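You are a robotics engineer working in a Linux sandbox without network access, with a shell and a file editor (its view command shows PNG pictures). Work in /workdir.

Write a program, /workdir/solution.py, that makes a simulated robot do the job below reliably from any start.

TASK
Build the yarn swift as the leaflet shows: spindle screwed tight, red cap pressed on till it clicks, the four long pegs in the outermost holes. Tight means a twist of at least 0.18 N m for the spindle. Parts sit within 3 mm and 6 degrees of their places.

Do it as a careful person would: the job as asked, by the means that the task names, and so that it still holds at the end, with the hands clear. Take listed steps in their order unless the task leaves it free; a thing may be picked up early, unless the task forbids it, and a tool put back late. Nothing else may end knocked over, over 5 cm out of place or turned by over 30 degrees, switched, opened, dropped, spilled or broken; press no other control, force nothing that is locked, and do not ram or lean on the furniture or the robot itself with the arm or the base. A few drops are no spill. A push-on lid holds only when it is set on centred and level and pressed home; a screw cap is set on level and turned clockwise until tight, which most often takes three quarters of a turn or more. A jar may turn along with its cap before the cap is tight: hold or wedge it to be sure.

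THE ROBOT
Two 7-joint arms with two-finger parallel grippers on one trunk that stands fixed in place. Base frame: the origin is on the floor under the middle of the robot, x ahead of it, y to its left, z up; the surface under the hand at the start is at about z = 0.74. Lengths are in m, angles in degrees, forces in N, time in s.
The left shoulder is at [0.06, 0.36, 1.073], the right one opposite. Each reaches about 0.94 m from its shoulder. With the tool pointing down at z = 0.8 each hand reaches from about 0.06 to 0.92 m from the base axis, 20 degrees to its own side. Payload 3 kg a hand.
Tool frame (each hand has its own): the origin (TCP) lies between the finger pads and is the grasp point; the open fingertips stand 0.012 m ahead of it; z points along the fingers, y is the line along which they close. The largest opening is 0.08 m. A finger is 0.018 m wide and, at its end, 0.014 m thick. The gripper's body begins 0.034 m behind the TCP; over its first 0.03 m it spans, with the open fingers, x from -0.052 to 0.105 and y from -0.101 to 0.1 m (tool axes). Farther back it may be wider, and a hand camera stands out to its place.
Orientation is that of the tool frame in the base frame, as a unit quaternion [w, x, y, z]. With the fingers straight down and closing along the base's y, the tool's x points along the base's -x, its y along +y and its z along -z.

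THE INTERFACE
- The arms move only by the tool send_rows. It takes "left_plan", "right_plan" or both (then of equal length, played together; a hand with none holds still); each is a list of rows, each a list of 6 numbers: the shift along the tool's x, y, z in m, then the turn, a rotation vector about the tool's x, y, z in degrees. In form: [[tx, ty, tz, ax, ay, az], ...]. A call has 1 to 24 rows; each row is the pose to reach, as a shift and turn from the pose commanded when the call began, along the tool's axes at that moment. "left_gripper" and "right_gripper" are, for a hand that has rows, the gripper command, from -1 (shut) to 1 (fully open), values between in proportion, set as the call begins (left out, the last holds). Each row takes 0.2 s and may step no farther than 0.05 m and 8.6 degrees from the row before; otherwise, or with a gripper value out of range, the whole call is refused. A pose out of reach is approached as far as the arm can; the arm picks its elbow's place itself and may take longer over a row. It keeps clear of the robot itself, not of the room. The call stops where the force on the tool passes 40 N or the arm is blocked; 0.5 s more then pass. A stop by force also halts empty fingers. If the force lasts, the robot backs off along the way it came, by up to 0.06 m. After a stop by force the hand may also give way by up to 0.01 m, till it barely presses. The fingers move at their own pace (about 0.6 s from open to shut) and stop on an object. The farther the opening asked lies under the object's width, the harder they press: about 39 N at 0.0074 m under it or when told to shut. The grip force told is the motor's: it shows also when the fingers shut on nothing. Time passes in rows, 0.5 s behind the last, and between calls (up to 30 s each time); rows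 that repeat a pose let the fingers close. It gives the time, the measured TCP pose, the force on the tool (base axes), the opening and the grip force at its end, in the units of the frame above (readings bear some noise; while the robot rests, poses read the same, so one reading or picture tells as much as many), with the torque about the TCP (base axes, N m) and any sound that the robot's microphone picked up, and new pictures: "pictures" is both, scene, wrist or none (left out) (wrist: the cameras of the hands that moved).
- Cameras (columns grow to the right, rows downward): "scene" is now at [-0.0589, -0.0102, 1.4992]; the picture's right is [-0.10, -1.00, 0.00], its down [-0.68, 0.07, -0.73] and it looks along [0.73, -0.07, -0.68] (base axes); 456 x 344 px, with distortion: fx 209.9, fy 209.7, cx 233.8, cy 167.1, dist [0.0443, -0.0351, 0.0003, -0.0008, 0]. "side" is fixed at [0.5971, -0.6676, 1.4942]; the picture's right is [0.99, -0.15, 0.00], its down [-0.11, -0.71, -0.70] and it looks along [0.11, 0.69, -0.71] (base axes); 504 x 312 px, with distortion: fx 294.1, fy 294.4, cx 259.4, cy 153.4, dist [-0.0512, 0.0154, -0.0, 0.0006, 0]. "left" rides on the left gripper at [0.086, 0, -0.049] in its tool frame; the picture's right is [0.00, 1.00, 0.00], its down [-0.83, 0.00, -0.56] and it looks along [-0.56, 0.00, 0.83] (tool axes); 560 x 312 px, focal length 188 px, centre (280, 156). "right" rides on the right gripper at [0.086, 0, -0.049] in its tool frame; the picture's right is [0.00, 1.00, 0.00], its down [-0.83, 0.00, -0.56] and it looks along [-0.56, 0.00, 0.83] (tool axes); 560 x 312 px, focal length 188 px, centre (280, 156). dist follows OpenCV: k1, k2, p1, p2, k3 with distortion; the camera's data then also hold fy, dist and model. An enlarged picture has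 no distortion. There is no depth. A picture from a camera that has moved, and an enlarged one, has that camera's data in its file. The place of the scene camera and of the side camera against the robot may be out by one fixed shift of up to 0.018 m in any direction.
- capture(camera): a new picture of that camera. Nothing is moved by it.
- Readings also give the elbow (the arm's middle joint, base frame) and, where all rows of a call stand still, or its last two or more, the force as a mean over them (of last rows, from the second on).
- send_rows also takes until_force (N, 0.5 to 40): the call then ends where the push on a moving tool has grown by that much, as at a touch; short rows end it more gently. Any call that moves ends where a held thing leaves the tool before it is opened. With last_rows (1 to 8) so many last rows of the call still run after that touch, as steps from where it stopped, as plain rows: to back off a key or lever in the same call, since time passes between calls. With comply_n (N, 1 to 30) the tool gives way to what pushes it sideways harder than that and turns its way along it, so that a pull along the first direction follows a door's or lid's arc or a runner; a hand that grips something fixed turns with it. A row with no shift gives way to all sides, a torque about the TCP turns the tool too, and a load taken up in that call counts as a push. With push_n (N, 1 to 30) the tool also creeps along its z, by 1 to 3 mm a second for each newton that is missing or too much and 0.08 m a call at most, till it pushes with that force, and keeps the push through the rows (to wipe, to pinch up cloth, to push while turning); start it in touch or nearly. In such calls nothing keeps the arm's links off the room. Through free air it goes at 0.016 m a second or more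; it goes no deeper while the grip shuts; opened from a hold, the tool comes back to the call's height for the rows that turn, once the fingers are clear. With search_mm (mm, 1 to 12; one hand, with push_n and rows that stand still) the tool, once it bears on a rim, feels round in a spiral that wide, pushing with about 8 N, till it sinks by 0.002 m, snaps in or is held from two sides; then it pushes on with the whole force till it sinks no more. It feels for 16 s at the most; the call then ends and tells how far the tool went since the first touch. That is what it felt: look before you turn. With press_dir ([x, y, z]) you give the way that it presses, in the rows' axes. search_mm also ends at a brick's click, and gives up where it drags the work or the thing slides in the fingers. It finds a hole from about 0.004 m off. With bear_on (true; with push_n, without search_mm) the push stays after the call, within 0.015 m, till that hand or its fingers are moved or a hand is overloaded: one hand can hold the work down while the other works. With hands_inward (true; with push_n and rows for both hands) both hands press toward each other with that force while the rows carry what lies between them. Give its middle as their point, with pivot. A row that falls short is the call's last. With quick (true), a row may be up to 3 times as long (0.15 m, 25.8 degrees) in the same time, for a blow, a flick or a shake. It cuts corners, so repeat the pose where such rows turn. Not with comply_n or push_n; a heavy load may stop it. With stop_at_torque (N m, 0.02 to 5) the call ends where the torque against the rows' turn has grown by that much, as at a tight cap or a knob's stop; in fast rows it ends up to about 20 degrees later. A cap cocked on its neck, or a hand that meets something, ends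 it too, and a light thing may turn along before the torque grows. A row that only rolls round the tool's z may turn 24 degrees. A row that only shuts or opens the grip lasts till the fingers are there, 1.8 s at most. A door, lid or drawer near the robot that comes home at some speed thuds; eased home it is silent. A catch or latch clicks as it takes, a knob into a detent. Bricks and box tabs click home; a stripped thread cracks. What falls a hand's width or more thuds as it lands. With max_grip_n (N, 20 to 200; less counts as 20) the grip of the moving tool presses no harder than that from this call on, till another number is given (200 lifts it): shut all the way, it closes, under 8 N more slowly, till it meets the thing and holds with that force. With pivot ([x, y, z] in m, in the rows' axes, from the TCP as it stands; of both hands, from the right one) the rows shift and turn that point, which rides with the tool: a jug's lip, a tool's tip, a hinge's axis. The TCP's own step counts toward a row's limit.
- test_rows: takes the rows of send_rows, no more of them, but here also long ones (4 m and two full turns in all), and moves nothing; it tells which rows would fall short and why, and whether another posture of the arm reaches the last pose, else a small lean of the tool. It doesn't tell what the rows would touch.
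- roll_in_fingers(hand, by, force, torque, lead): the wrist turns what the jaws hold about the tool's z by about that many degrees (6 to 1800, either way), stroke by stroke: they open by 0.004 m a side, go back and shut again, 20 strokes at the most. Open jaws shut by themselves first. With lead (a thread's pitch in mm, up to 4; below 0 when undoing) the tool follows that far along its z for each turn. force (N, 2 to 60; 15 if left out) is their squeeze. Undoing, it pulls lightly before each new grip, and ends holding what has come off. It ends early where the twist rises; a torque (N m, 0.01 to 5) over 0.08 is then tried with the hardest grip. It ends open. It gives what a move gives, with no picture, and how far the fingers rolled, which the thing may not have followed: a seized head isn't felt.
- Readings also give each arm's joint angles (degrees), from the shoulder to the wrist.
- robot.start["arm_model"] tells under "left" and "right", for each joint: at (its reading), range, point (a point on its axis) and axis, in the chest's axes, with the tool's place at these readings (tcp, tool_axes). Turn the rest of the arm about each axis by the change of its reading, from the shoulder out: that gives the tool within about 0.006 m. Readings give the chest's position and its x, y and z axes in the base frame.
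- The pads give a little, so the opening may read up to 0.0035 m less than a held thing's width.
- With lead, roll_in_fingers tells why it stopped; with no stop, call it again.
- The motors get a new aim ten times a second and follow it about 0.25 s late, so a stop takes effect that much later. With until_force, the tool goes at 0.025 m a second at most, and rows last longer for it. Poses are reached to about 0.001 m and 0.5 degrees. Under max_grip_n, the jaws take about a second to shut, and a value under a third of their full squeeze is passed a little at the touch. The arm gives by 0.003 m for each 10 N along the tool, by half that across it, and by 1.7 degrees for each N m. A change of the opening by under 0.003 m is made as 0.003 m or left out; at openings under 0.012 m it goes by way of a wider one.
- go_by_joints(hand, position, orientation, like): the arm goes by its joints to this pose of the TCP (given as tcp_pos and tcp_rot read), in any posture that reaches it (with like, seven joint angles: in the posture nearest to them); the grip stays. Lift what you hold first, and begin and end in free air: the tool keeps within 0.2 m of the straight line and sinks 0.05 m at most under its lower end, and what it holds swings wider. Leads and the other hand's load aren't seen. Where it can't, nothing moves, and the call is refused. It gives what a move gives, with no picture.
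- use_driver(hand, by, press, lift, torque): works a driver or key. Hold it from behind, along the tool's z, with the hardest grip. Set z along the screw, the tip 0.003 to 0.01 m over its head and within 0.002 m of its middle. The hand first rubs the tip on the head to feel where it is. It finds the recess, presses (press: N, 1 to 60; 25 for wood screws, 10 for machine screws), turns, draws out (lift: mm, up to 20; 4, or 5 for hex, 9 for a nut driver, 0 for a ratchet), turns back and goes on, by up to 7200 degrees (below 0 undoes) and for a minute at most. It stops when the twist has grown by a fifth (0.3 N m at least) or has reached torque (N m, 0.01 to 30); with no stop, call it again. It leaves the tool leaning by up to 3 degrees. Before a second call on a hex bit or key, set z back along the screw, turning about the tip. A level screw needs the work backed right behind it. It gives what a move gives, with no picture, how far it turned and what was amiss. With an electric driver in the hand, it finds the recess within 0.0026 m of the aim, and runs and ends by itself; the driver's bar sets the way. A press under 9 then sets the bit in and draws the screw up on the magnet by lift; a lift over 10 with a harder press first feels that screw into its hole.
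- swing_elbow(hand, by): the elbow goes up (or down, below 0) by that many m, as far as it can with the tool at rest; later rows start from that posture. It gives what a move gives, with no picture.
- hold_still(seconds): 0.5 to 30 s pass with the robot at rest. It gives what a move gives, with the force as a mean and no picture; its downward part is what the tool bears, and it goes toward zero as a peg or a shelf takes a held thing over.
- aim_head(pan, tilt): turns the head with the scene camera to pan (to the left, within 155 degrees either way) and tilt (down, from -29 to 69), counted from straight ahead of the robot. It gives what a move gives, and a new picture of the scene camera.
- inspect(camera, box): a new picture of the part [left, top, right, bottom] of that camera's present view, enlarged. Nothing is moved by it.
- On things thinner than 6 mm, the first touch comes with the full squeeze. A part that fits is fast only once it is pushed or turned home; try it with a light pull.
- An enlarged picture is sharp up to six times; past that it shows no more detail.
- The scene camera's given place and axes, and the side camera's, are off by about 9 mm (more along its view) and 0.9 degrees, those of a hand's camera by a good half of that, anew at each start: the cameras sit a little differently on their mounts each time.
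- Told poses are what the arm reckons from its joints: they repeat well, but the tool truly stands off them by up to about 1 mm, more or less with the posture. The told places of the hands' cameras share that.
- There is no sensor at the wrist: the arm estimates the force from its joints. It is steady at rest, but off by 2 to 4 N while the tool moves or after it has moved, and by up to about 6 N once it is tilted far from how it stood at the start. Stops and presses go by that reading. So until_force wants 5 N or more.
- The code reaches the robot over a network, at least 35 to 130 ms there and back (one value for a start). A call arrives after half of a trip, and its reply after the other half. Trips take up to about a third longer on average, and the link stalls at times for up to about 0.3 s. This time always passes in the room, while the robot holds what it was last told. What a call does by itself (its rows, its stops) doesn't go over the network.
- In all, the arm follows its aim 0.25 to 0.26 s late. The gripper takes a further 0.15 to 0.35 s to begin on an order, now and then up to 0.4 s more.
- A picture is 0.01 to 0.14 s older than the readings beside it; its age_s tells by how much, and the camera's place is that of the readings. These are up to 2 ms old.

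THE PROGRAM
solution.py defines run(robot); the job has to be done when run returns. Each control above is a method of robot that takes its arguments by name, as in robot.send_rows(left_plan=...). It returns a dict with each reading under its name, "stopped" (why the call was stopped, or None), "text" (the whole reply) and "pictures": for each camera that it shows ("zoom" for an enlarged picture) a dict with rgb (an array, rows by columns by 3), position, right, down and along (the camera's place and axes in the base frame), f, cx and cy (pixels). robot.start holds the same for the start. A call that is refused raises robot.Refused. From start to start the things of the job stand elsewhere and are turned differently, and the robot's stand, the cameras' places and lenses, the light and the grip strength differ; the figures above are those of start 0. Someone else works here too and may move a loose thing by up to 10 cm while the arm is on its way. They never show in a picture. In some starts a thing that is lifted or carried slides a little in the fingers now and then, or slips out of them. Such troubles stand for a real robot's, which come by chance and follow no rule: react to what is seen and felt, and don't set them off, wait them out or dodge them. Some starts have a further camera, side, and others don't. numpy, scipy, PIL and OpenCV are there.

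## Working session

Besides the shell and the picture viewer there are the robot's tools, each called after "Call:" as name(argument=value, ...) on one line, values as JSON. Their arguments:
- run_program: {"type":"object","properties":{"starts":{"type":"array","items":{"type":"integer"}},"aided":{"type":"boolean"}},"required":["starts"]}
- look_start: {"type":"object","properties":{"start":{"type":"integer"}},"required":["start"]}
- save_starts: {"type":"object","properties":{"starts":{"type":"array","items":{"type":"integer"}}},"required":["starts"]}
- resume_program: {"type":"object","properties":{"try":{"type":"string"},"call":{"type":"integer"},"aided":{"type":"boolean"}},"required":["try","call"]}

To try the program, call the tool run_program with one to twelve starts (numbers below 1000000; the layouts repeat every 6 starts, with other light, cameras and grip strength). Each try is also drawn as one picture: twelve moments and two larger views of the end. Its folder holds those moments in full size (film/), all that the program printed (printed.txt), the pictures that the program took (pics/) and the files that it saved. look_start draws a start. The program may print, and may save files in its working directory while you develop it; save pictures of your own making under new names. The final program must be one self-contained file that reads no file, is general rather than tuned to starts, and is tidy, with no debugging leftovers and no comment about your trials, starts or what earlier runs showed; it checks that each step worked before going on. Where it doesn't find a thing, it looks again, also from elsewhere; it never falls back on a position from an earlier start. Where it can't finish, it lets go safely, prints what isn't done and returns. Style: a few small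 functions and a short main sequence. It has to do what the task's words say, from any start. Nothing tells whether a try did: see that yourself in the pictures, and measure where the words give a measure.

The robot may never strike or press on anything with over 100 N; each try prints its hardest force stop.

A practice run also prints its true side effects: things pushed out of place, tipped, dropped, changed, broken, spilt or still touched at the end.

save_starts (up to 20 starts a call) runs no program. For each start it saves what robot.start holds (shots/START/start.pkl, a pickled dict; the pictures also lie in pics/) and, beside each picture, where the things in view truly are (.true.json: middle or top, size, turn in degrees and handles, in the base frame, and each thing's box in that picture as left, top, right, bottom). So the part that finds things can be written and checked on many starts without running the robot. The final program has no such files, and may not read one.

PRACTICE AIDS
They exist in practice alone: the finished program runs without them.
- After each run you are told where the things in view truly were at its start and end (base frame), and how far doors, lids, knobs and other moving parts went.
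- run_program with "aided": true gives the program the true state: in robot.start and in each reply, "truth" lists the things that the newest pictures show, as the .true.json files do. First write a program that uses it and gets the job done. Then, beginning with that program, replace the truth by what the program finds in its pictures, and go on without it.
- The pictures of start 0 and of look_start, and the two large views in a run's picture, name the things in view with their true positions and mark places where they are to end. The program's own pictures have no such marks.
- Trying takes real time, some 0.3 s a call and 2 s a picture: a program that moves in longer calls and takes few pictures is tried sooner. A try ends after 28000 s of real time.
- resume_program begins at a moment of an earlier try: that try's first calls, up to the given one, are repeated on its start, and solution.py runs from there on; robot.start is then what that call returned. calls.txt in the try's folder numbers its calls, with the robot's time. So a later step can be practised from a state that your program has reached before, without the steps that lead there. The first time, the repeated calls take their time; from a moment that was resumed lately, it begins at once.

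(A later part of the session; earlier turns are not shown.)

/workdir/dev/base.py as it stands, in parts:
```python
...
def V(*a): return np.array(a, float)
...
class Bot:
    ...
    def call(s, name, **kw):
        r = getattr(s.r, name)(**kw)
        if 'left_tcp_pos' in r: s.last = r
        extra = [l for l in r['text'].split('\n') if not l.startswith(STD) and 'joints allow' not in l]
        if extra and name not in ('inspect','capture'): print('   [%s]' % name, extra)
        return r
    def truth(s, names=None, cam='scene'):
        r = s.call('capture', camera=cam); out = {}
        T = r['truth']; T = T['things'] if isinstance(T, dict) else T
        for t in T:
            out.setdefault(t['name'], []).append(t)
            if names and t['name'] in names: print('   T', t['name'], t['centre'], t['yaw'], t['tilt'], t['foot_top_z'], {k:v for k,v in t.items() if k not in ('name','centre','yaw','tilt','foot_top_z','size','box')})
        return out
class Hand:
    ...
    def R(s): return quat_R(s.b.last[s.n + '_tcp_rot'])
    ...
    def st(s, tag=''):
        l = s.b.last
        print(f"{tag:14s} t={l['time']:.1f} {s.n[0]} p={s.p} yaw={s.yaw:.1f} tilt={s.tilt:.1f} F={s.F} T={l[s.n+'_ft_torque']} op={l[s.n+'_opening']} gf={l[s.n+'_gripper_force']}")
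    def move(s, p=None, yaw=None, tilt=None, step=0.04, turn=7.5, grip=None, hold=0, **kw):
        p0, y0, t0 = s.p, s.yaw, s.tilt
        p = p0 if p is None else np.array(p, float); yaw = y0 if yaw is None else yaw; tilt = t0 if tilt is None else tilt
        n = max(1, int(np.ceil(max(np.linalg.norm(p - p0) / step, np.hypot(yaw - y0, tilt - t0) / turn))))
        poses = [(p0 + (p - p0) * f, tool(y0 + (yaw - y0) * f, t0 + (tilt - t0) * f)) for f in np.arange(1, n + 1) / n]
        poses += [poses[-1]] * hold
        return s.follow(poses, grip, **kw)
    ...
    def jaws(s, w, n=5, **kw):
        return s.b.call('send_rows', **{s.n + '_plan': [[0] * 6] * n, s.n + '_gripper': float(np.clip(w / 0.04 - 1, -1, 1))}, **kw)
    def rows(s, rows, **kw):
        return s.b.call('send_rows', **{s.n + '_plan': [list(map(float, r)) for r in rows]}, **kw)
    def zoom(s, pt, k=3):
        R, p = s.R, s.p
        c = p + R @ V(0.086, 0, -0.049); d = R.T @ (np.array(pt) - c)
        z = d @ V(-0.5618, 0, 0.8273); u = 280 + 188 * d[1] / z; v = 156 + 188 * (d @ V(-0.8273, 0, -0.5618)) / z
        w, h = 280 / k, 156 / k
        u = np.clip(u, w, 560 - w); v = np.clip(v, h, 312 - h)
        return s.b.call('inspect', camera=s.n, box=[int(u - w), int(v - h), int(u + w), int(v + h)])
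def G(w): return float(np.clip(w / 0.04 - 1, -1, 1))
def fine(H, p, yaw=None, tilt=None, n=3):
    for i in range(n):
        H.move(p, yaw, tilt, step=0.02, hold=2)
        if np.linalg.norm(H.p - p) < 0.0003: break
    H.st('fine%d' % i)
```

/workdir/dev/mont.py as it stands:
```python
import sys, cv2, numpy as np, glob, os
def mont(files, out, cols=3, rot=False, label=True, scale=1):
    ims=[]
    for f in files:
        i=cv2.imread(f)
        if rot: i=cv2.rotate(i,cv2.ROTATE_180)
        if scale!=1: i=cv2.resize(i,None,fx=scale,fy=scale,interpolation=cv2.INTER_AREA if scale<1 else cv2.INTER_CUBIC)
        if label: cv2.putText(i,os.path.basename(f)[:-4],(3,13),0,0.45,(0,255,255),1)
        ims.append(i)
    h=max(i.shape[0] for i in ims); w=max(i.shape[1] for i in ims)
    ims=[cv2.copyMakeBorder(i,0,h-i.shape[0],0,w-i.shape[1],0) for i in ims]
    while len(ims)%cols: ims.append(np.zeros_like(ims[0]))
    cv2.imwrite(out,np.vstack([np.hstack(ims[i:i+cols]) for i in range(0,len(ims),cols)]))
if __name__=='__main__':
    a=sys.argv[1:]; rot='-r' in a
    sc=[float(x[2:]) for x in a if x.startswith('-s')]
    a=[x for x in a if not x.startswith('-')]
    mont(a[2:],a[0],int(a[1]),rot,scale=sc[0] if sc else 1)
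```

View /workdir/pics/a.png

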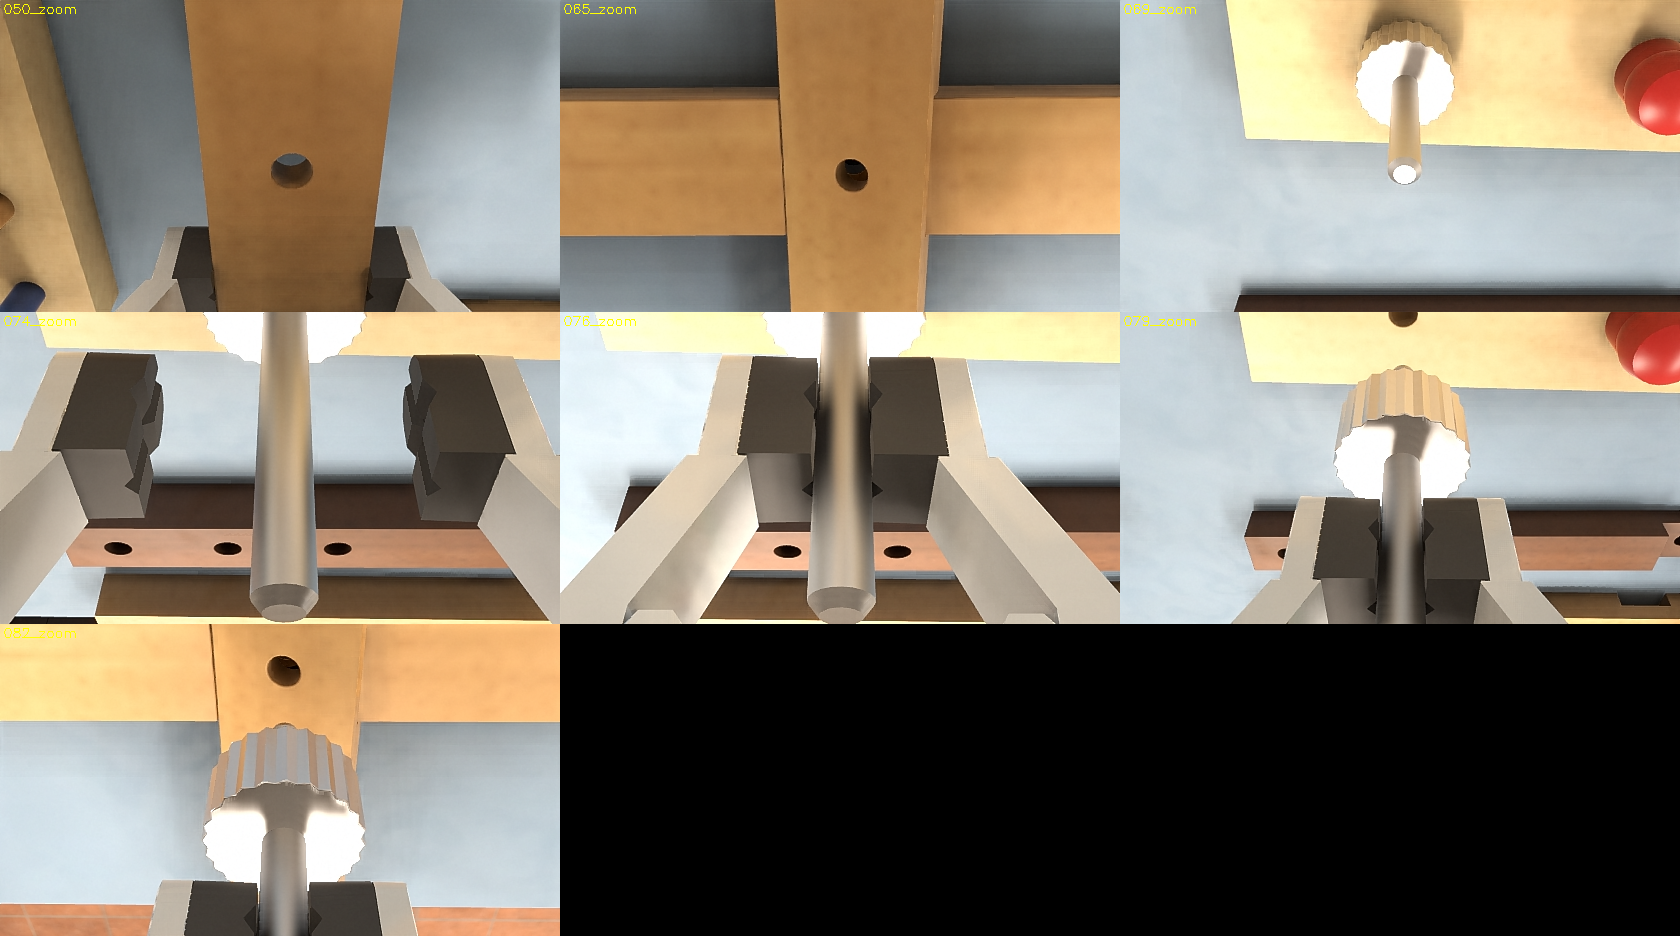

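Call:
resume_program(try="005_start0", call=43, aided=true)

```text
start 0: the program ran to its end; ended at 127 s after 39 calls; force stops 0; side effects: none; picture: runs/006_start0/film.png
truly, at the start (base frame, m): swift foot middle [0.806, -0.067, 0.75], turned -117.0 degrees; cross foot middle [0.804, 0.177, 0.75], turned 2.0 degrees; spacer ring middle [0.867, -0.288, 0.777], turned -92.0 degrees; bearing washer middle [0.865, -0.353, 0.774], turned -92.0 degrees; top washer middle [0.864, -0.408, 0.774], turned -92.0 degrees; dark swift arm middle [0.678, -0.097, 0.748], turned -90.0 degrees; pale swift arm middle [0.594, -0.103, 0.748], turned -88.0 degrees; skein peg middle [0.757, 0.283, 0.798], turned -87.0 degrees; skein peg middle [0.802, 0.285, 0.798], turned -87.0 degrees; skein peg middle [0.847, 0.287, 0.798], turned -87.0 degrees; skein peg middle [0.892, 0.289, 0.798], turned -87.0 degrees; yarn end peg middle [0.712, 0.281, 0.773], turned -87.0 degrees; spindle middle [0.796, -0.301, 0.786], turned -92.0 degrees; spindle cap middle [0.794, -0.381, 0.776], turned -92.0 degrees; peg holder middle [0.802, 0.285, 0.75], turned -87.0 degrees; parts board middle [0.83, -0.342, 0.758], turned -92.0 degrees
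truly, at the end (base frame, m): swift foot middle [0.669, -0.022, 0.75], turned -90.0 degrees; cross foot middle [0.669, -0.023, 0.75], turned 0.0 degrees; spacer ring middle [0.867, -0.288, 0.777], turned -92.0 degrees; bearing washer middle [0.865, -0.353, 0.774], turned -92.0 degrees; top washer middle [0.864, -0.408, 0.774], turned -92.0 degrees; dark swift arm middle [0.651, -0.451, 0.748], turned -89.0 degrees; pale swift arm middle [0.571, -0.451, 0.748], turned -90.0 degrees; skein peg middle [0.757, 0.283, 0.798], turned -86.0 degrees; skein peg middle [0.802, 0.285, 0.798], turned -87.0 degrees; skein peg middle [0.847, 0.287, 0.798], turned -87.0 degrees; skein peg middle [0.892, 0.289, 0.798], turned -87.0 degrees; yarn end peg middle [0.712, 0.281, 0.773], turned -87.0 degrees; spindle middle [0.796, -0.301, 0.786], turned -92.0 degrees; spindle cap middle [0.794, -0.381, 0.776], turned -92.0 degrees; parts board middle [0.83, -0.342, 0.758], turned -92.0 degrees; peg holder middle [0.802, 0.285, 0.75], turned -87.0 degrees
  0.  -2.4] yaw -179.88 tilt 9.64 [ 0.9 -0.1 -0.3]
[0.3 0.  0. ] -> [0.  0.  0.2] yaw -179.88 tilt 9.76 [ 1.  -0.1 -0.2]
[0.3 0.  0. ] -> [ 0.9  0.  -0.8] yaw -179.88 tilt 9.64 [ 0.3 -0.7 -0.2]
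[0.3 0.  0. ] -> [ 0.  -0.2  0.8] yaw -179.88 tilt 9.76 [ 0.6 -0.3 -0.8]
[0.3 0.  0. ] -> [0. 0. 0.] yaw -179.88 tilt 9.64 [ 0.6 -0.3 -0.8]
[-0.3  0.   0. ] -> [0. 0. 0.] yaw -179.88 tilt 9.76 [ 0.7 -0.3 -0.8]
[-0.3  0.   0. ] -> [0. 0. 0.] yaw -179.88 tilt 9.76 [ 0.6 -0.3 -0.9]
[-0.3  0.   0. ] -> [0. 0. 0.] yaw -179.88 tilt 9.76 [ 0.6 -0.4 -0.8]
[-0.3  0.   0. ] -> [-1.1  0.3 -0.6] yaw -179.88 tilt 9.76 [ 1.3  0.  -0.9]
[0.  0.3 0. ] -> [0.2 0.  0.9] yaw -179.88 tilt 9.76 [ 1.8  1.3 -0.7]
[0.  0.3 0. ] -> [ 0.   0.  -0.1] yaw -179.88 tilt 9.64 [ 1.8  1.3 -0.5]
[0.  0.3 0. ] -> [0.  0.1 0. ] yaw -179.88 tilt 9.76 [ 1.9  1.3 -0.6]
[0.  0.3 0. ] -> [ 0.2  0.9 -0.4] yaw -179.88 tilt 9.76 [0.9 0.3 1.9]
[ 0.  -0.3  0. ] -> [0. 0. 0.] yaw -179.88 tilt 9.64 [1.  0.3 1.8]
[ 0.  -0.3  0. ] -> [-0.5 -0.9  0.6] yaw -179.88 tilt 9.76 [0.8 1.  1.7]
[ 0.  -0.3  0. ] -> [0. 0. 0.] yaw -179.88 tilt 9.76 [0.9 1.  1.6]
[ 0.  -0.3  0. ] -> [0. 0. 0.] yaw -179.88 tilt 9.76 [0.9 1.  1.7]
[0. 2. 0.] -> [ 0.4  1.2 -0.5] yaw -179.88 tilt 9.64 [ 1.6 -0.4  1.8]
[ 0. -2.  0.] -> [-0.1 -1.8  0.4] yaw -179.88 tilt 9.76 [0.3 0.4 1.9]
[2. 0. 0.] -> [ 1.8  0.  -0.8] yaw -179.88 tilt 9.76 [ 0.4  0.5 -0.2]
[-2.  0.  0.] -> [-1.9  0.   0.1] yaw -179.88 tilt 9.76 [ 1.2 -1.8 -0.3]
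[ 0.  0. -2.] -> [ 0.1  0.1 -1.5] yaw -179.88 tilt 9.76 [ 0.2 -1.2 -0.9]
[ 0.  0. -2.] -> [ 0.   0.  -2.5] yaw -179.88 tilt 9.76 [ 0.2 -0.7  1.4]
   [send_rows] ["stopped in row 15 (left hand): the force on the tool changed by as much as was asked; the commanded pose now lies on the row's line, as far along as the tool got"]
down           t=102.5 l p=[ 0.6338 -0.0199  0.7567] yaw=-179.8 tilt=10.1 F=[-1.7  0.6  5.5] T=[0.2, 0.29, -0.11] op=0.0398 gf=39.3
   T swift foot [0.67, -0.02, 0.75] -90.0 0 [0.74, 0.76] {}
   T cross foot [0.67, -0.02, 0.75] 0.0 0 [0.74, 0.76] {}
   [send_rows] ['the left tool went since the first touch: [-0.0004, -0.0026, -0.0008]']
search         t=119.7 l p=[ 0.6338 -0.0225  0.7556] yaw=-180.0 tilt=9.8 F=[ 4.5 -0.6  7.3] T=[0.48, 0.61, -0.24] op=0.0398 gf=39.7
   T swift foot [0.67, -0.022, 0.75] -90.0 0 [0.74, 0.76] {}
   T cross foot [0.67, -0.023, 0.75] 0.0 0 [0.74, 0.76] {}
   T swift foot [0.669, -0.022, 0.75] -90.0 0 [0.74, 0.76] {}
   T cross foot [0.669, -0.023, 0.75] 0.0 0 [0.74, 0.76] {}
```

```bash
cd /workdir; tail -3 runs/006_start0/calls.txt
cat dev/base.py > solution.py; cat >> solution.py <<'EOF'
def run(robot):
    b = Bot(robot); L, R = Hand(b,'left'), Hand(b,'right')
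    N=['swift foot','cross foot','spindle']
    s = V(0.796,-0.301,0.802)
    R.move(s+V(0,0,0.08), 90, 0, grip=G(0.04)); R.st('over spindle')
    fine(R, s, n=2)
    R.jaws(0,1); R.st('shut')
    R.move(s+V(0,0,0.05), step=0.005); R.st('lift')
    c = V(0.6693,-0.0225,0.825)
    R.move(c+V(0,0,0.02), 90, 0); fine(R,c,90,0)
    b.truth(N,'right')
    R.move(c-V(0,0,0.03), step=0.002, until_force=6); R.st('down')
    b.truth(N,'right')
    R.rows([[0]*6]*5, push_n=8); R.st('push')
    b.truth(N,'right')
    for i in range(4):
        r = b.call('roll_in_fingers', hand='right', by=360, force=20, torque=0.25, lead=1.25); R.st('roll')
        b.truth(N,'right')
    R.zoom(R.p-V(0,0,0.03),2.5)
EOF
```

```text
80 123.8 s inspect
81 126.8 s send_rows
82 126.9 s capture
```

Call:
resume_program(try="006_start0", call=82, aided=true)

```text
start 0: the program ran to its end; ended at 246 s after 23 calls; force stops 0; side effects: none; picture: runs/007_start0/film.png
truly, at the start (base frame, m): swift foot middle [0.806, -0.067, 0.75], turned -117.0 degrees; cross foot middle [0.804, 0.177, 0.75], turned 2.0 degrees; spacer ring middle [0.867, -0.288, 0.777], turned -92.0 degrees; bearing washer middle [0.865, -0.353, 0.774], turned -92.0 degrees; top washer middle [0.864, -0.408, 0.774], turned -92.0 degrees; dark swift arm middle [0.678, -0.097, 0.748], turned -90.0 degrees; pale swift arm middle [0.594, -0.103, 0.748], turned -88.0 degrees; skein peg middle [0.757, 0.283, 0.798], turned -87.0 degrees; skein peg middle [0.802, 0.285, 0.798], turned -87.0 degrees; skein peg middle [0.847, 0.287, 0.798], turned -87.0 degrees; skein peg middle [0.892, 0.289, 0.798], turned -87.0 degrees; yarn end peg middle [0.712, 0.281, 0.773], turned -87.0 degrees; spindle middle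 [0.796, -0.301, 0.786], turned -92.0 degrees; spindle cap middle [0.794, -0.381, 0.776], turned -92.0 degrees; peg holder middle [0.802, 0.285, 0.75], turned -87.0 degrees; parts board middle [0.83, -0.342, 0.758], turned -92.0 degrees
truly, at the end (base frame, m): swift foot middle [0.671, -0.023, 0.75], turned -143.0 degrees; cross foot middle [0.671, -0.023, 0.75], turned -52.0 degrees; spacer ring middle [0.867, -0.288, 0.777], turned -92.0 degrees; bearing washer middle [0.865, -0.353, 0.774], turned -92.0 degrees; top washer middle [0.864, -0.408, 0.774], turned -92.0 degrees; dark swift arm middle [0.651, -0.451, 0.748], turned -89.0 degrees; pale swift arm middle [0.571, -0.451, 0.748], turned -90.0 degrees; skein peg middle [0.757, 0.283, 0.798], turned -86.0 degrees; skein peg middle [0.802, 0.285, 0.798], turned -87.0 degrees; skein peg middle [0.847, 0.287, 0.798], turned -87.0 degrees; skein peg middle [0.892, 0.289, 0.798], turned -87.0 degrees; yarn end peg middle [0.712, 0.281, 0.773], turned -87.0 degrees; spindle middle [0.671, -0.023, 0.784], turned -85.0 degrees; spindle cap middle [0.794, -0.381, 0.776], turned -92.0 degrees; peg holder middle [0.802, 0.285, 0.75], turned -87.0 degrees; parts board middle [0.83, -0.342, 0.758], turned -92.0 degrees
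82 gf=39.5
   T swift foot [0.669, -0.022, 0.75] -90.0 0 [0.74, 0.76] {}
   T cross foot [0.669, -0.023, 0.75] 0.0 0 [0.74, 0.76] {}
   T spindle [0.67, -0.023, 0.795] -92.0 0 [0.755, 0.835] {}
   [send_rows] ["stopped in row 6 (right hand): the force on the tool changed by as much as was asked; the commanded pose now lies on the row's line, as far along as the tool got"]
down           t=143.6 r p=[ 0.6699 -0.0223  0.8187] yaw=89.8 tilt=0.2 F=[ 0.8 -0.1  1.4] T=[-0.08, 0.15, 0.04] op=0.0082 gf=38.9
   T swift foot [0.67, -0.023, 0.75] -90.0 0 [0.74, 0.76] {}
   T cross foot [0.67, -0.023, 0.75] 0.0 0 [0.74, 0.76] {}
   T spindle [0.67, -0.023, 0.789] -90.0 0 [0.749, 0.829] {}
push           t=145.3 r p=[ 0.67   -0.0223  0.8186] yaw=89.8 tilt=0.1 F=[-1.3 -1.4  7.2] T=[-0.07, 0.14, 0.02] op=0.0082 gf=38.6
   T swift foot [0.67, -0.023, 0.75] -90.0 0 [0.74, 0.76] {}
   T cross foot [0.67, -0.023, 0.75] 0.0 0 [0.74, 0.76] {}
   T spindle [0.67, -0.023, 0.789] -90.0 0 [0.749, 0.829] {}
   [roll_in_fingers] ['fingers rolled: 360.0', 'strokes: 3']
roll           t=163.6 r p=[ 0.671  -0.021   0.8179] yaw=-90.2 tilt=-0.2 F=[2.  0.4 1.5] T=[0.02, 0.24, 0.14] op=0.015 gf=0.1
   T swift foot [0.672, -0.022, 0.75] -123.0 0 [0.74, 0.76] {}
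   T cross foot [0.672, -0.022, 0.75] -33.0 0 [0.74, 0.76] {}
   T spindle [0.672, -0.022, 0.788] -88.0 0 [0.748, 0.828] {}
   [roll_in_fingers] ['fingers rolled: 360.0', 'strokes: 3']
roll           t=190.7 r p=[ 0.6707 -0.0217  0.8171] yaw=-90.5 tilt=-0.4 F=[1.3 0.9 1.1] T=[0.04, 0.03, 0.15] op=0.015 gf=0.1
   T swift foot [0.671, -0.022, 0.75] -130.0 0 [0.74, 0.76] {}
   T cross foot [0.671, -0.022, 0.75] -39.0 0 [0.74, 0.76] {}
   T spindle [0.671, -0.022, 0.787] -87.0 0 [0.747, 0.827] {}
   [roll_in_fingers] ['fingers rolled: 360.0', 'strokes: 3']
roll           t=218.1 r p=[ 0.6707 -0.0224  0.8156] yaw=-90.8 tilt=-0.2 F=[ 0.9 -0.3 -0.3] T=[0.17, 0.19, 0.23] op=0.015 gf=0.0
   T swift foot [0.671, -0.022, 0.75] -136.0 0 [0.74, 0.76] {}
   T cross foot [0.671, -0.022, 0.75] -45.0 0 [0.74, 0.76] {}
   T spindle [0.671, -0.022, 0.786] -87.0 0 [0.746, 0.825] {}
   [roll_in_fingers] ['fingers rolled: 360.0', 'strokes: 3']
roll           t=245.5 r p=[ 0.6706 -0.0238  0.815 ] yaw=-90.8 tilt=0.2 F=[ 0.6 -0.2 -0.6] T=[-0.01, 0.15, -0.09] op=0.015 gf=0.1
   T swift foot [0.671, -0.023, 0.75] -143.0 0 [0.74, 0.76] {}
   T cross foot [0.671, -0.023, 0.75] -52.0 0 [0.74, 0.76] {}
   T spindle [0.671, -0.023, 0.784] -85.0 0 [0.745, 0.824] {}
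```

```bash
cd /workdir; tail -3 runs/007_start0/calls.txt
cat dev/base.py > solution.py; cat >> solution.py <<'EOF'
def run(robot):
    b = Bot(robot); L, R = Hand(b,'left'), Hand(b,'right')
    N=['swift foot','cross foot','spindle']
    R.move(None, 180, turn=8.5); R.st('back')
    for i in range(5):
        R.jaws(0,1); R.st('shut')
        R.rows([[0]*6]*3, push_n=15); R.st('push')
        for k in range(3):
            r=R.rows([[0,0,0,0,0,4*(j+1)] for j in range(22)], push_n=15, stop_at_torque=0.3); R.st('turn')
            if r['stopped']: break
        b.truth(N,'right')
        if r['stopped']: break
        R.jaws(0.018,1); R.move(None,180,turn=8.5); R.st('back')
    R.zoom(R.p-V(0,0,0.03),2.5)
    for k in range(8):
        r=R.rows([[0,0,0,0,0,1*(j+1)] for j in range(4)], push_n=15); R.st('turn')
    b.truth(N,'right')
EOF
```

```text
103 245.5 s roll_in_fingers
104 245.6 s capture
105 245.7 s inspect
```

Call:
resume_program(try="007_start0", call=105, aided=true)

```text
start 0: the program ran to its end; ended at 341 s after 36 calls; force stops 0; side effects: swift spindle is still touched; picture: runs/008_start0/film.png
truly, at the start (base frame, m): swift foot middle [0.806, -0.067, 0.75], turned -117.0 degrees; cross foot middle [0.804, 0.177, 0.75], turned 2.0 degrees; spacer ring middle [0.867, -0.288, 0.777], turned -92.0 degrees; bearing washer middle [0.865, -0.353, 0.774], turned -92.0 degrees; top washer middle [0.864, -0.408, 0.774], turned -92.0 degrees; dark swift arm middle [0.678, -0.097, 0.748], turned -90.0 degrees; pale swift arm middle [0.594, -0.103, 0.748], turned -88.0 degrees; skein peg middle [0.757, 0.283, 0.798], turned -87.0 degrees; skein peg middle [0.802, 0.285, 0.798], turned -87.0 degrees; skein peg middle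 [0.847, 0.287, 0.798], turned -87.0 degrees; skein peg middle [0.892, 0.289, 0.798], turned -87.0 degrees; yarn end peg middle [0.712, 0.281, 0.773], turned -87.0 degrees; spindle middle [0.796, -0.301, 0.786], turned -92.0 degrees; spindle cap middle [0.794, -0.381, 0.776], turned -92.0 degrees; peg holder middle [0.802, 0.285, 0.75], turned -87.0 degrees; parts board middle [0.83, -0.342, 0.758], turned -92.0 degrees
truly, at the end (base frame, m): swift foot middle [0.674, -0.018, 0.75], turned -118.0 degrees; cross foot middle [0.674, -0.019, 0.75], turned -28.0 degrees; spacer ring middle [0.867, -0.288, 0.777], turned -92.0 degrees; bearing washer middle [0.865, -0.353, 0.774], turned -92.0 degrees; top washer middle [0.864, -0.408, 0.774], turned -92.0 degrees; dark swift arm middle [0.651, -0.451, 0.748], turned -89.0 degrees; pale swift arm middle [0.571, -0.451, 0.748], turned -90.0 degrees; skein peg middle [0.757, 0.283, 0.798], turned -86.0 degrees; skein peg middle [0.802, 0.285, 0.798], turned -87.0 degrees; skein peg middle [0.847, 0.287, 0.798], turned -87.0 degrees; skein peg middle [0.892, 0.289, 0.798], turned -87.0 degrees; yarn end peg middle [0.712, 0.281, 0.773], turned -87.0 degrees; spindle middle [0.674, -0.018, 0.782], turned -118.0 degrees; spindle cap middle [0.794, -0.381, 0.776], turned -92.0 degrees; peg holder middle [0.802, 0.285, 0.75], turned -87.0 degrees; parts board middle [0.83, -0.342, 0.758], turned -92.0 degrees
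t [0.672, -0.02, 0.75] -118.0 0 [0.74, 0.76] {}
   T cross foot [0.672, -0.02, 0.75] -28.0 0 [0.74, 0.76] {}
   T spindle [0.672, -0.02, 0.783] 107.0 0 [0.743, 0.822] {}
back           t=312.9 r p=[ 0.6715 -0.0197  0.8008] yaw=179.8 tilt=0.5 F=[ 0.2  0.7 -0.8] T=[0.04, 0.04, 0.19] op=0.0177 gf=0.1
shut           t=314.1 r p=[ 0.6717 -0.02    0.8008] yaw=179.8 tilt=0.5 F=[-0.1  0.7 -0.3] T=[0.02, 0.04, 0.18] op=0.0082 gf=39.3
push           t=315.3 r p=[ 0.6718 -0.0199  0.8008] yaw=179.8 tilt=0.5 F=[-6.8 -4.  17.2] T=[0.0, 0.16, 0.17] op=0.0082 gf=39.3
turn           t=320.2 r p=[ 0.6732 -0.0198  0.8003] yaw=91.8 tilt=0.1 F=[-2.8 -4.7 14.6] T=[0.08, 0.14, 0.12] op=0.0082 gf=38.4
turn           t=325.2 r p=[ 0.6728 -0.0195  0.7999] yaw=3.8 tilt=-0.5 F=[-1.  -0.8 14.7] T=[0.11, 0.29, -0.07] op=0.0082 gf=38.9
   [send_rows] ['stopped in row 14 (right hand): the torque grew by the amount asked; the commanded pose is now the measured one']
turn           t=329.4 r p=[ 0.6728 -0.0196  0.7997] yaw=-47.4 tilt=-0.1 F=[-0.3 -0.6  1.5] T=[-0.08, 0.0, -0.05] op=0.0082 gf=38.5
   T swift foot [0.673, -0.02, 0.75] -117.0 0 [0.74, 0.76] {}
   T cross foot [0.673, -0.02, 0.75] -27.0 0 [0.74, 0.76] {}
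   T spindle [0.673, -0.02, 0.782] -116.0 0 [0.742, 0.822] {}
turn           t=331.0 r p=[ 0.6741 -0.0184  0.7996] yaw=-51.0 tilt=-0.1 F=[-2.4 -2.1 14.3] T=[-0.13, 0.07, 0.21] op=0.0082 gf=39.2
turn           t=332.4 r p=[ 0.6741 -0.0184  0.7995] yaw=-55.2 tilt=0.0 F=[-4.1 -1.3 15.7] T=[-0.21, 0.12, 0.24] op=0.0082 gf=38.9
turn           t=333.8 r p=[ 0.6741 -0.0182  0.7994] yaw=-59.1 tilt=-0.0 F=[-3.3 -2.9 14.2] T=[0.1, 0.18, 0.2] op=0.0078 gf=38.5
turn           t=335.1 r p=[ 0.6741 -0.0181  0.7994] yaw=-62.9 tilt=0.1 F=[-3.6 -3.1 15.1] T=[-0.02, -0.01, 0.23] op=0.0078 gf=38.8
turn           t=336.5 r p=[ 0.6741 -0.0181  0.7993] yaw=-67.2 tilt=0.1 F=[-2.9 -0.9 12.6] T=[0.05, 0.09, 0.37] op=0.0078 gf=39.1
turn           t=337.9 r p=[ 0.6742 -0.018   0.7992] yaw=-70.8 tilt=0.2 F=[-1.4 -0.6 15.3] T=[-0.24, 0.28, 0.32] op=0.0082 gf=39.2
turn           t=339.3 r p=[ 0.6742 -0.0179  0.7991] yaw=-75.0 tilt=0.2 F=[-4.  -0.6 14.3] T=[-0.12, 0.01, 0.23] op=0.0082 gf=38.9
turn           t=340.7 r p=[ 0.6744 -0.0178  0.799 ] yaw=-79.3 tilt=0.4 F=[-1.7  0.4 14.4] T=[-0.19, 0.14, 0.16] op=0.0078 gf=39.2
   T swift foot [0.674, -0.018, 0.75] -118.0 0 [0.74, 0.76] {}
   T cross foot [0.674, -0.019, 0.75] -28.0 0 [0.74, 0.76] {}
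   T spindle [0.674, -0.018, 0.782] -118.0 0 [0.742, 0.821] {}
```

```bash
cd /workdir; head -22 runs/008_start0/printed.txt; tail -38 runs/008_start0/calls.txt | tr '\n' ';'; python3 dev/mont.py pics/a.png 3 runs/008_start0/pics/*_{zoom,right}.png
```

```text
back           t=255.2 r p=[ 0.6696 -0.021   0.8022] yaw=180.2 tilt=0.2 F=[0.  1.8 0.5] T=[-0.13, 0.03, 0.15] op=0.015 gf=0.0
shut           t=256.4 r p=[ 0.6696 -0.0215  0.8022] yaw=180.1 tilt=0.3 F=[-0.9  3.   0.2] T=[-0.28, -0.02, 0.15] op=0.0082 gf=38.8
push           t=257.6 r p=[ 0.6698 -0.0213  0.8021] yaw=180.1 tilt=0.5 F=[-6.4 -0.7 15.8] T=[-0.33, 0.1, 0.12] op=0.0082 gf=38.9
turn           t=262.6 r p=[ 0.6708 -0.0209  0.8016] yaw=91.9 tilt=0.1 F=[-2.5 -0.7 15.5] T=[-0.06, 0.02, 0.17] op=0.0082 gf=38.7
turn           t=267.6 r p=[ 0.6709 -0.021   0.8012] yaw=3.9 tilt=-0.3 F=[-3.  -1.3 13.9] T=[-0.13, -0.04, 0.14] op=0.0082 gf=39.0
turn           t=272.6 r p=[ 0.671  -0.0211  0.8012] yaw=-84.2 tilt=-0.1 F=[-2.  -2.5 14.8] T=[0.1, 0.18, 0.04] op=0.0082 gf=39.4
   T swift foot [0.671, -0.021, 0.75] -118.0 0 [0.74, 0.76] {}
   T cross foot [0.671, -0.021, 0.75] -28.0 0 [0.74, 0.76] {}
   T spindle [0.671, -0.021, 0.783] 8.0 0 [0.744, 0.823] {}
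back           t=282.5 r p=[ 0.6709 -0.0207  0.8019] yaw=180.2 tilt=-0.3 F=[ 1.3  0.5 -1.4] T=[0.01, 0.12, 0.1] op=0.018 gf=0.0
shut           t=283.9 r p=[ 0.6706 -0.0204  0.8015] yaw=180.2 tilt=-0.5 F=[ 1.1  0.4 -1.5] T=[0.09, 0.12, 0.04] op=0.0078 gf=39.5
push           t=285.1 r p=[ 0.6709 -0.0203  0.8015] yaw=180.2 tilt=-0.3 F=[-5.2 -2.3 16. ] T=[0.02, 0.21, 0.06] op=0.0078 gf=39.6
turn           t=290.6 r p=[ 0.6713 -0.0206  0.801 ] yaw=92.1 tilt=-0.2 F=[-6.3 -3.4 15.2] T=[0.13, -0.02, 0.03] op=0.0078 gf=39.2
turn           t=295.6 r p=[ 0.6715 -0.0204  0.8006] yaw=4.1 tilt=-0.2 F=[-3.6 -2.  15.3] T=[0.0, 0.15, -0.04] op=0.0078 gf=38.7
turn           t=303.4 r p=[ 0.6718 -0.0201  0.8005] yaw=-83.7 tilt=0.2 F=[-4.1 -3.2 13.8] T=[0.03, 0.03, 0.04] op=0.0078 gf=38.7
   T swift foot [0.672, -0.02, 0.75] -118.0 0 [0.74, 0.76] {}
   T cross foot [0.672, -0.02, 0.75] -28.0 0 [0.74, 0.76] {}
   T spindle [0.672, -0.02, 0.783] 107.0 0 [0.743, 0.822] {}
back           t=312.9 r p=[ 0.6715 -0.0197  0.8008] yaw=179.8 tilt=0.5 F=[ 0.2  0.7 -0.8] T=[0.04, 0.04, 0.19] op=0.0177 gf=0.1
shut           t=314.1 r p=[ 0.6717 -0.02    0.8008] yaw=179.8 tilt=0.5 F=[-0.1  0.7 -0.3] T=[0.02, 0.04, 0.18] op=0.0082 gf=39.3
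push           t=315.3 r p=[ 0.6718 -0.0199  0.8008] yaw=179.8 tilt=0.5 F=[-6.8 -4.  17.2] T=[0.0, 0.16, 0.17] op=0.0082 gf=39.3
turn           t=320.2 r p=[ 0.6732 -0.0198  0.8003] yaw=91.8 tilt=0.1 F=[-2.8 -4.7 14.6] T=[0.08, 0.14, 0.12] op=0.0082 gf=38.4
104 247.5 s capture;105 247.6 s inspect;106 251.4 s send_rows;107 255.2 s send_rows;108 256.4 s send_rows;109 257.6 s send_rows;110 262.6 s send_rows;111 267.6 s send_rows;112 272.6 s send_rows;113 272.6 s capture;114 274.7 s send_rows;115 278.6 s send_rows;116 282.5 s send_rows;117 283.9 s send_rows;118 285.1 s send_rows;119 290.6 s send_rows;120 295.6 s send_rows;121 303.4 s send_rows;122 303.5 s capture;123 305.3 s send_rows;124 309.1 s send_rows;125 312.9 s send_rows;126 314.1 s send_rows;127 315.3 s send_rows;128 320.2 s send_rows;129 325.2 s send_rows;130 329.4 s send_rows;131 329.5 s capture;132 329.6 s inspect;133 331.0 s send_rows;134 332.4 s send_rows;135 333.8 s send_rows;136 335.1 s send_rows;137 336.5 s send_rows;138 337.9 s send_rows;139 339.3 s send_rows;140 340.7 s send_rows;141 340.8 s capture;
```

View /workdir/pics/a.png

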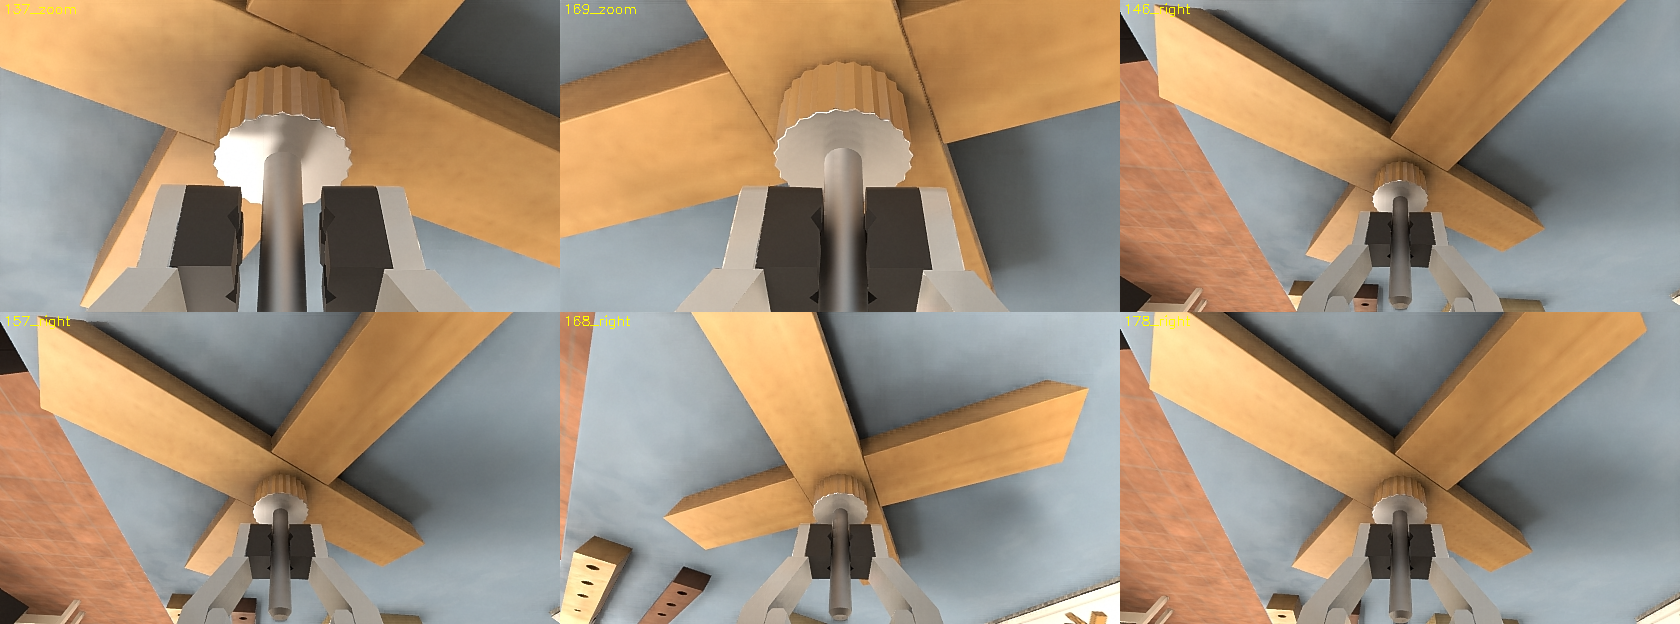

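```bash
cd /workdir; head -8 runs/007_start0/printed.txt
cat dev/base.py > solution.py; cat >> solution.py <<'EOF'
def run(robot):
    b = Bot(robot); L, R = Hand(b,'left'), Hand(b,'right')
    N=['swift foot','spindle']
    b.truth(N,'right')
    R.jaws(0.018,1); R.move(None,150,turn=8.5); R.st('back')
    for th in (0.1,0.15,0.2):
        r=R.rows([[0,0,0,0,0,2*(j+1)] for j in range(15)], stop_at_torque=th); print('open',th,bool(r['stopped'])); R.st()
    for th in (0.15,0.2,0.25,0.3,0.35,0.4):
        R.jaws(0.018,1); R.move(None,150,turn=8.5); R.rows([[0,0,0,0,0,3]]); R.jaws(0,1)
        R.rows([[0]*6]*3, push_n=15); R.st('push')
        r=R.rows([[0,0,0,0,0,2*(j+1)] for j in range(15)], push_n=15, stop_at_torque=th); print('shut',th,bool(r['stopped'])); R.st()
    b.truth(N,'right')
    for pn in (10,6,3,0):
        R.jaws(0.018,1); R.move(None,150,turn=8.5); R.jaws(0,1)
        kw = dict(push_n=pn) if pn else {}
        R.rows([[0]*6]*3, **kw)
        r=R.rows([[0,0,0,0,0,2*(j+1)] for j in range(15)], **kw); R.st('push %d'%pn)
        b.truth(N,'right')
    R.jaws(0.05,1)
    R.move(R.p-V(0,0,0.03), step=0.002, until_force=6); R.st('palm'); R.zoom(R.p,2)
EOF
```

```text
over spindle   t=128.7 r p=[ 0.7966 -0.301   0.8826] yaw=90.0 tilt=0.1 F=[-0.4  0.1  1.2] T=[0.12, -0.01, -0.01] op=0.0398 gf=0.1
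fine1          t=131.9 r p=[ 0.7962 -0.3013  0.8022] yaw=90.0 tilt=0.2 F=[0.6 0.4 0.6] T=[0.03, 0.09, 0.11] op=0.0398 gf=0.0
shut           t=133.1 r p=[ 0.7963 -0.3014  0.8023] yaw=90.0 tilt=0.2 F=[0.7 0.4 0.5] T=[0.02, 0.07, 0.11] op=0.0082 gf=38.7
lift           t=135.7 r p=[ 0.7957 -0.3007  0.8519] yaw=90.0 tilt=0.2 F=[ 1.1  1.4 -1.5] T=[-0.13, 0.15, -0.05] op=0.0082 gf=38.9
fine2          t=141.6 r p=[ 0.6697 -0.0225  0.8245] yaw=89.8 tilt=0.0 F=[-0.3  0.4  1.4] T=[-0.01, 0.01, 0.01] op=0.0082 gf=39.5
   T swift foot [0.669, -0.022, 0.75] -90.0 0 [0.74, 0.76] {}
   T cross foot [0.669, -0.023, 0.75] 0.0 0 [0.74, 0.76] {}
   T spindle [0.67, -0.023, 0.795] -92.0 0 [0.755, 0.835] {}
```

Call:
resume_program(try="008_start0", call=141, aided=true)

```text
start 0: the program ran to its end; ended at 460 s after 71 calls; force stops 2, the hardest at 42 N; side effects: swift spindle is still touched; picture: runs/009_start0/film.png
truly, at the start (base frame, m): swift foot middle [0.806, -0.067, 0.75], turned -117.0 degrees; cross foot middle [0.804, 0.177, 0.75], turned 2.0 degrees; spacer ring middle [0.867, -0.288, 0.777], turned -92.0 degrees; bearing washer middle [0.865, -0.353, 0.774], turned -92.0 degrees; top washer middle [0.864, -0.408, 0.774], turned -92.0 degrees; dark swift arm middle [0.678, -0.097, 0.748], turned -90.0 degrees; pale swift arm middle [0.594, -0.103, 0.748], turned -88.0 degrees; skein peg middle [0.757, 0.283, 0.798], turned -87.0 degrees; skein peg middle [0.802, 0.285, 0.798], turned -87.0 degrees; skein peg middle [0.847, 0.287, 0.798], turned -87.0 degrees; skein peg middle [0.892, 0.289, 0.798], turned -87.0 degrees; yarn end peg middle [0.712, 0.281, 0.773], turned -87.0 degrees; spindle middle [0.796, -0.301, 0.786], turned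 -92.0 degrees; spindle cap middle [0.794, -0.381, 0.776], turned -92.0 degrees; peg holder middle [0.802, 0.285, 0.75], turned -87.0 degrees; parts board middle [0.83, -0.342, 0.758], turned -92.0 degrees
truly, at the end (base frame, m): swift foot middle [0.681, -0.015, 0.75], turned -125.0 degrees; cross foot middle [0.681, -0.015, 0.75], turned -35.0 degrees; spacer ring middle [0.867, -0.288, 0.777], turned -92.0 degrees; bearing washer middle [0.865, -0.353, 0.774], turned -92.0 degrees; top washer middle [0.864, -0.408, 0.774], turned -92.0 degrees; dark swift arm middle [0.651, -0.451, 0.748], turned -89.0 degrees; pale swift arm middle [0.571, -0.451, 0.748], turned -90.0 degrees; skein peg middle [0.757, 0.283, 0.798], turned -86.0 degrees; skein peg middle [0.802, 0.285, 0.798], turned -87.0 degrees; skein peg middle [0.847, 0.287, 0.798], turned -87.0 degrees; skein peg middle [0.892, 0.289, 0.798], turned -87.0 degrees; spindle middle [0.681, -0.015, 0.782], turned -134.0 degrees; spindle cap middle [0.794, -0.381, 0.776], turned -92.0 degrees; peg holder middle [0.802, 0.285, 0.75], turned -87.0 degrees; parts board middle [0.83, -0.342, 0.758], turned -92.0 degrees; leaflet middle [1.112, 0.012, 0.873], turned -77.0 degrees
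hardest at 42 N']
   [send_rows] ['stops so far: 1, the hardest at 42 N']
push 10        t=430.0 r p=[ 0.6789 -0.0162  0.788 ] yaw=119.7 tilt=0.1 F=[ 0.4 -2.  10.9] T=[-0.26, 0.16, 0.15] op=0.0085 gf=2.1
   T swift foot [0.679, -0.016, 0.75] -117.0 0 [0.74, 0.76] {}
   T spindle [0.679, -0.016, 0.782] -123.0 0 [0.742, 0.821] {}
   [send_rows] ['stops so far: 1, the hardest at 42 N']
   [send_rows] ['stops so far: 1, the hardest at 42 N']
   [send_rows] ['stops so far: 2, the hardest at 42 N', 'stopped in row 1 (right hand): the force on the tool passed its limit at 40 N (the readings are from after the stop); the commanded pose is now the measured one']
   [send_rows] ['stops so far: 2, the hardest at 42 N']
   [send_rows] ['stops so far: 2, the hardest at 42 N']
push 6         t=439.0 r p=[ 0.68   -0.0156  0.788 ] yaw=120.2 tilt=0.1 F=[ 0.1 -2.8  4.9] T=[-0.05, 0.16, 0.1] op=0.0088 gf=1.7
   T swift foot [0.68, -0.014, 0.75] -118.0 0 [0.74, 0.76] {}
   T spindle [0.68, -0.014, 0.782] -123.0 0 [0.742, 0.821] {}
   [send_rows] ['stops so far: 2, the hardest at 42 N']
   [send_rows] ['stops so far: 2, the hardest at 42 N']
   [send_rows] ['stops so far: 2, the hardest at 42 N']
   [send_rows] ['stops so far: 2, the hardest at 42 N']
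   [send_rows] ['stops so far: 2, the hardest at 42 N']
push 3         t=447.8 r p=[ 0.6789 -0.0145  0.7881] yaw=120.5 tilt=0.0 F=[1.7 0.5 3.2] T=[-0.04, 0.2, 0.28] op=0.0071 gf=38.8
   T swift foot [0.68, -0.015, 0.75] -120.0 0 [0.74, 0.76] {}
   T spindle [0.68, -0.015, 0.782] -129.0 0 [0.742, 0.821] {}
   [send_rows] ['stops so far: 2, the hardest at 42 N']
   [send_rows] ['stops so far: 2, the hardest at 42 N']
   [send_rows] ['stops so far: 2, the hardest at 42 N']
   [send_rows] ['stops so far: 2, the hardest at 42 N']
   [send_rows] ['stops so far: 2, the hardest at 42 N']
push 0         t=456.3 r p=[ 0.6781 -0.0145  0.7881] yaw=120.5 tilt=0.1 F=[ 1.1 -0.2  3.3] T=[-0.04, 0.33, 0.3] op=0.0075 gf=38.6
   T swift foot [0.679, -0.016, 0.75] -125.0 0 [0.74, 0.76] {}
   T spindle [0.679, -0.016, 0.782] -134.0 0 [0.742, 0.821] {}
   [send_rows] ['stops so far: 2, the hardest at 42 N']
   [send_rows] ['stops so far: 2, the hardest at 42 N', "stopped in row 3 (right hand): the force on the tool changed by as much as was asked; the commanded pose now lies on the row's line, as far along as the tool got"]
palm           t=459.5 r p=[ 0.6794 -0.0146  0.787 ] yaw=120.3 tilt=0.0 F=[ 1.6 -0.7 -0.2] T=[0.13, 0.16, 0.06] op=0.0503 gf=0.0
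```

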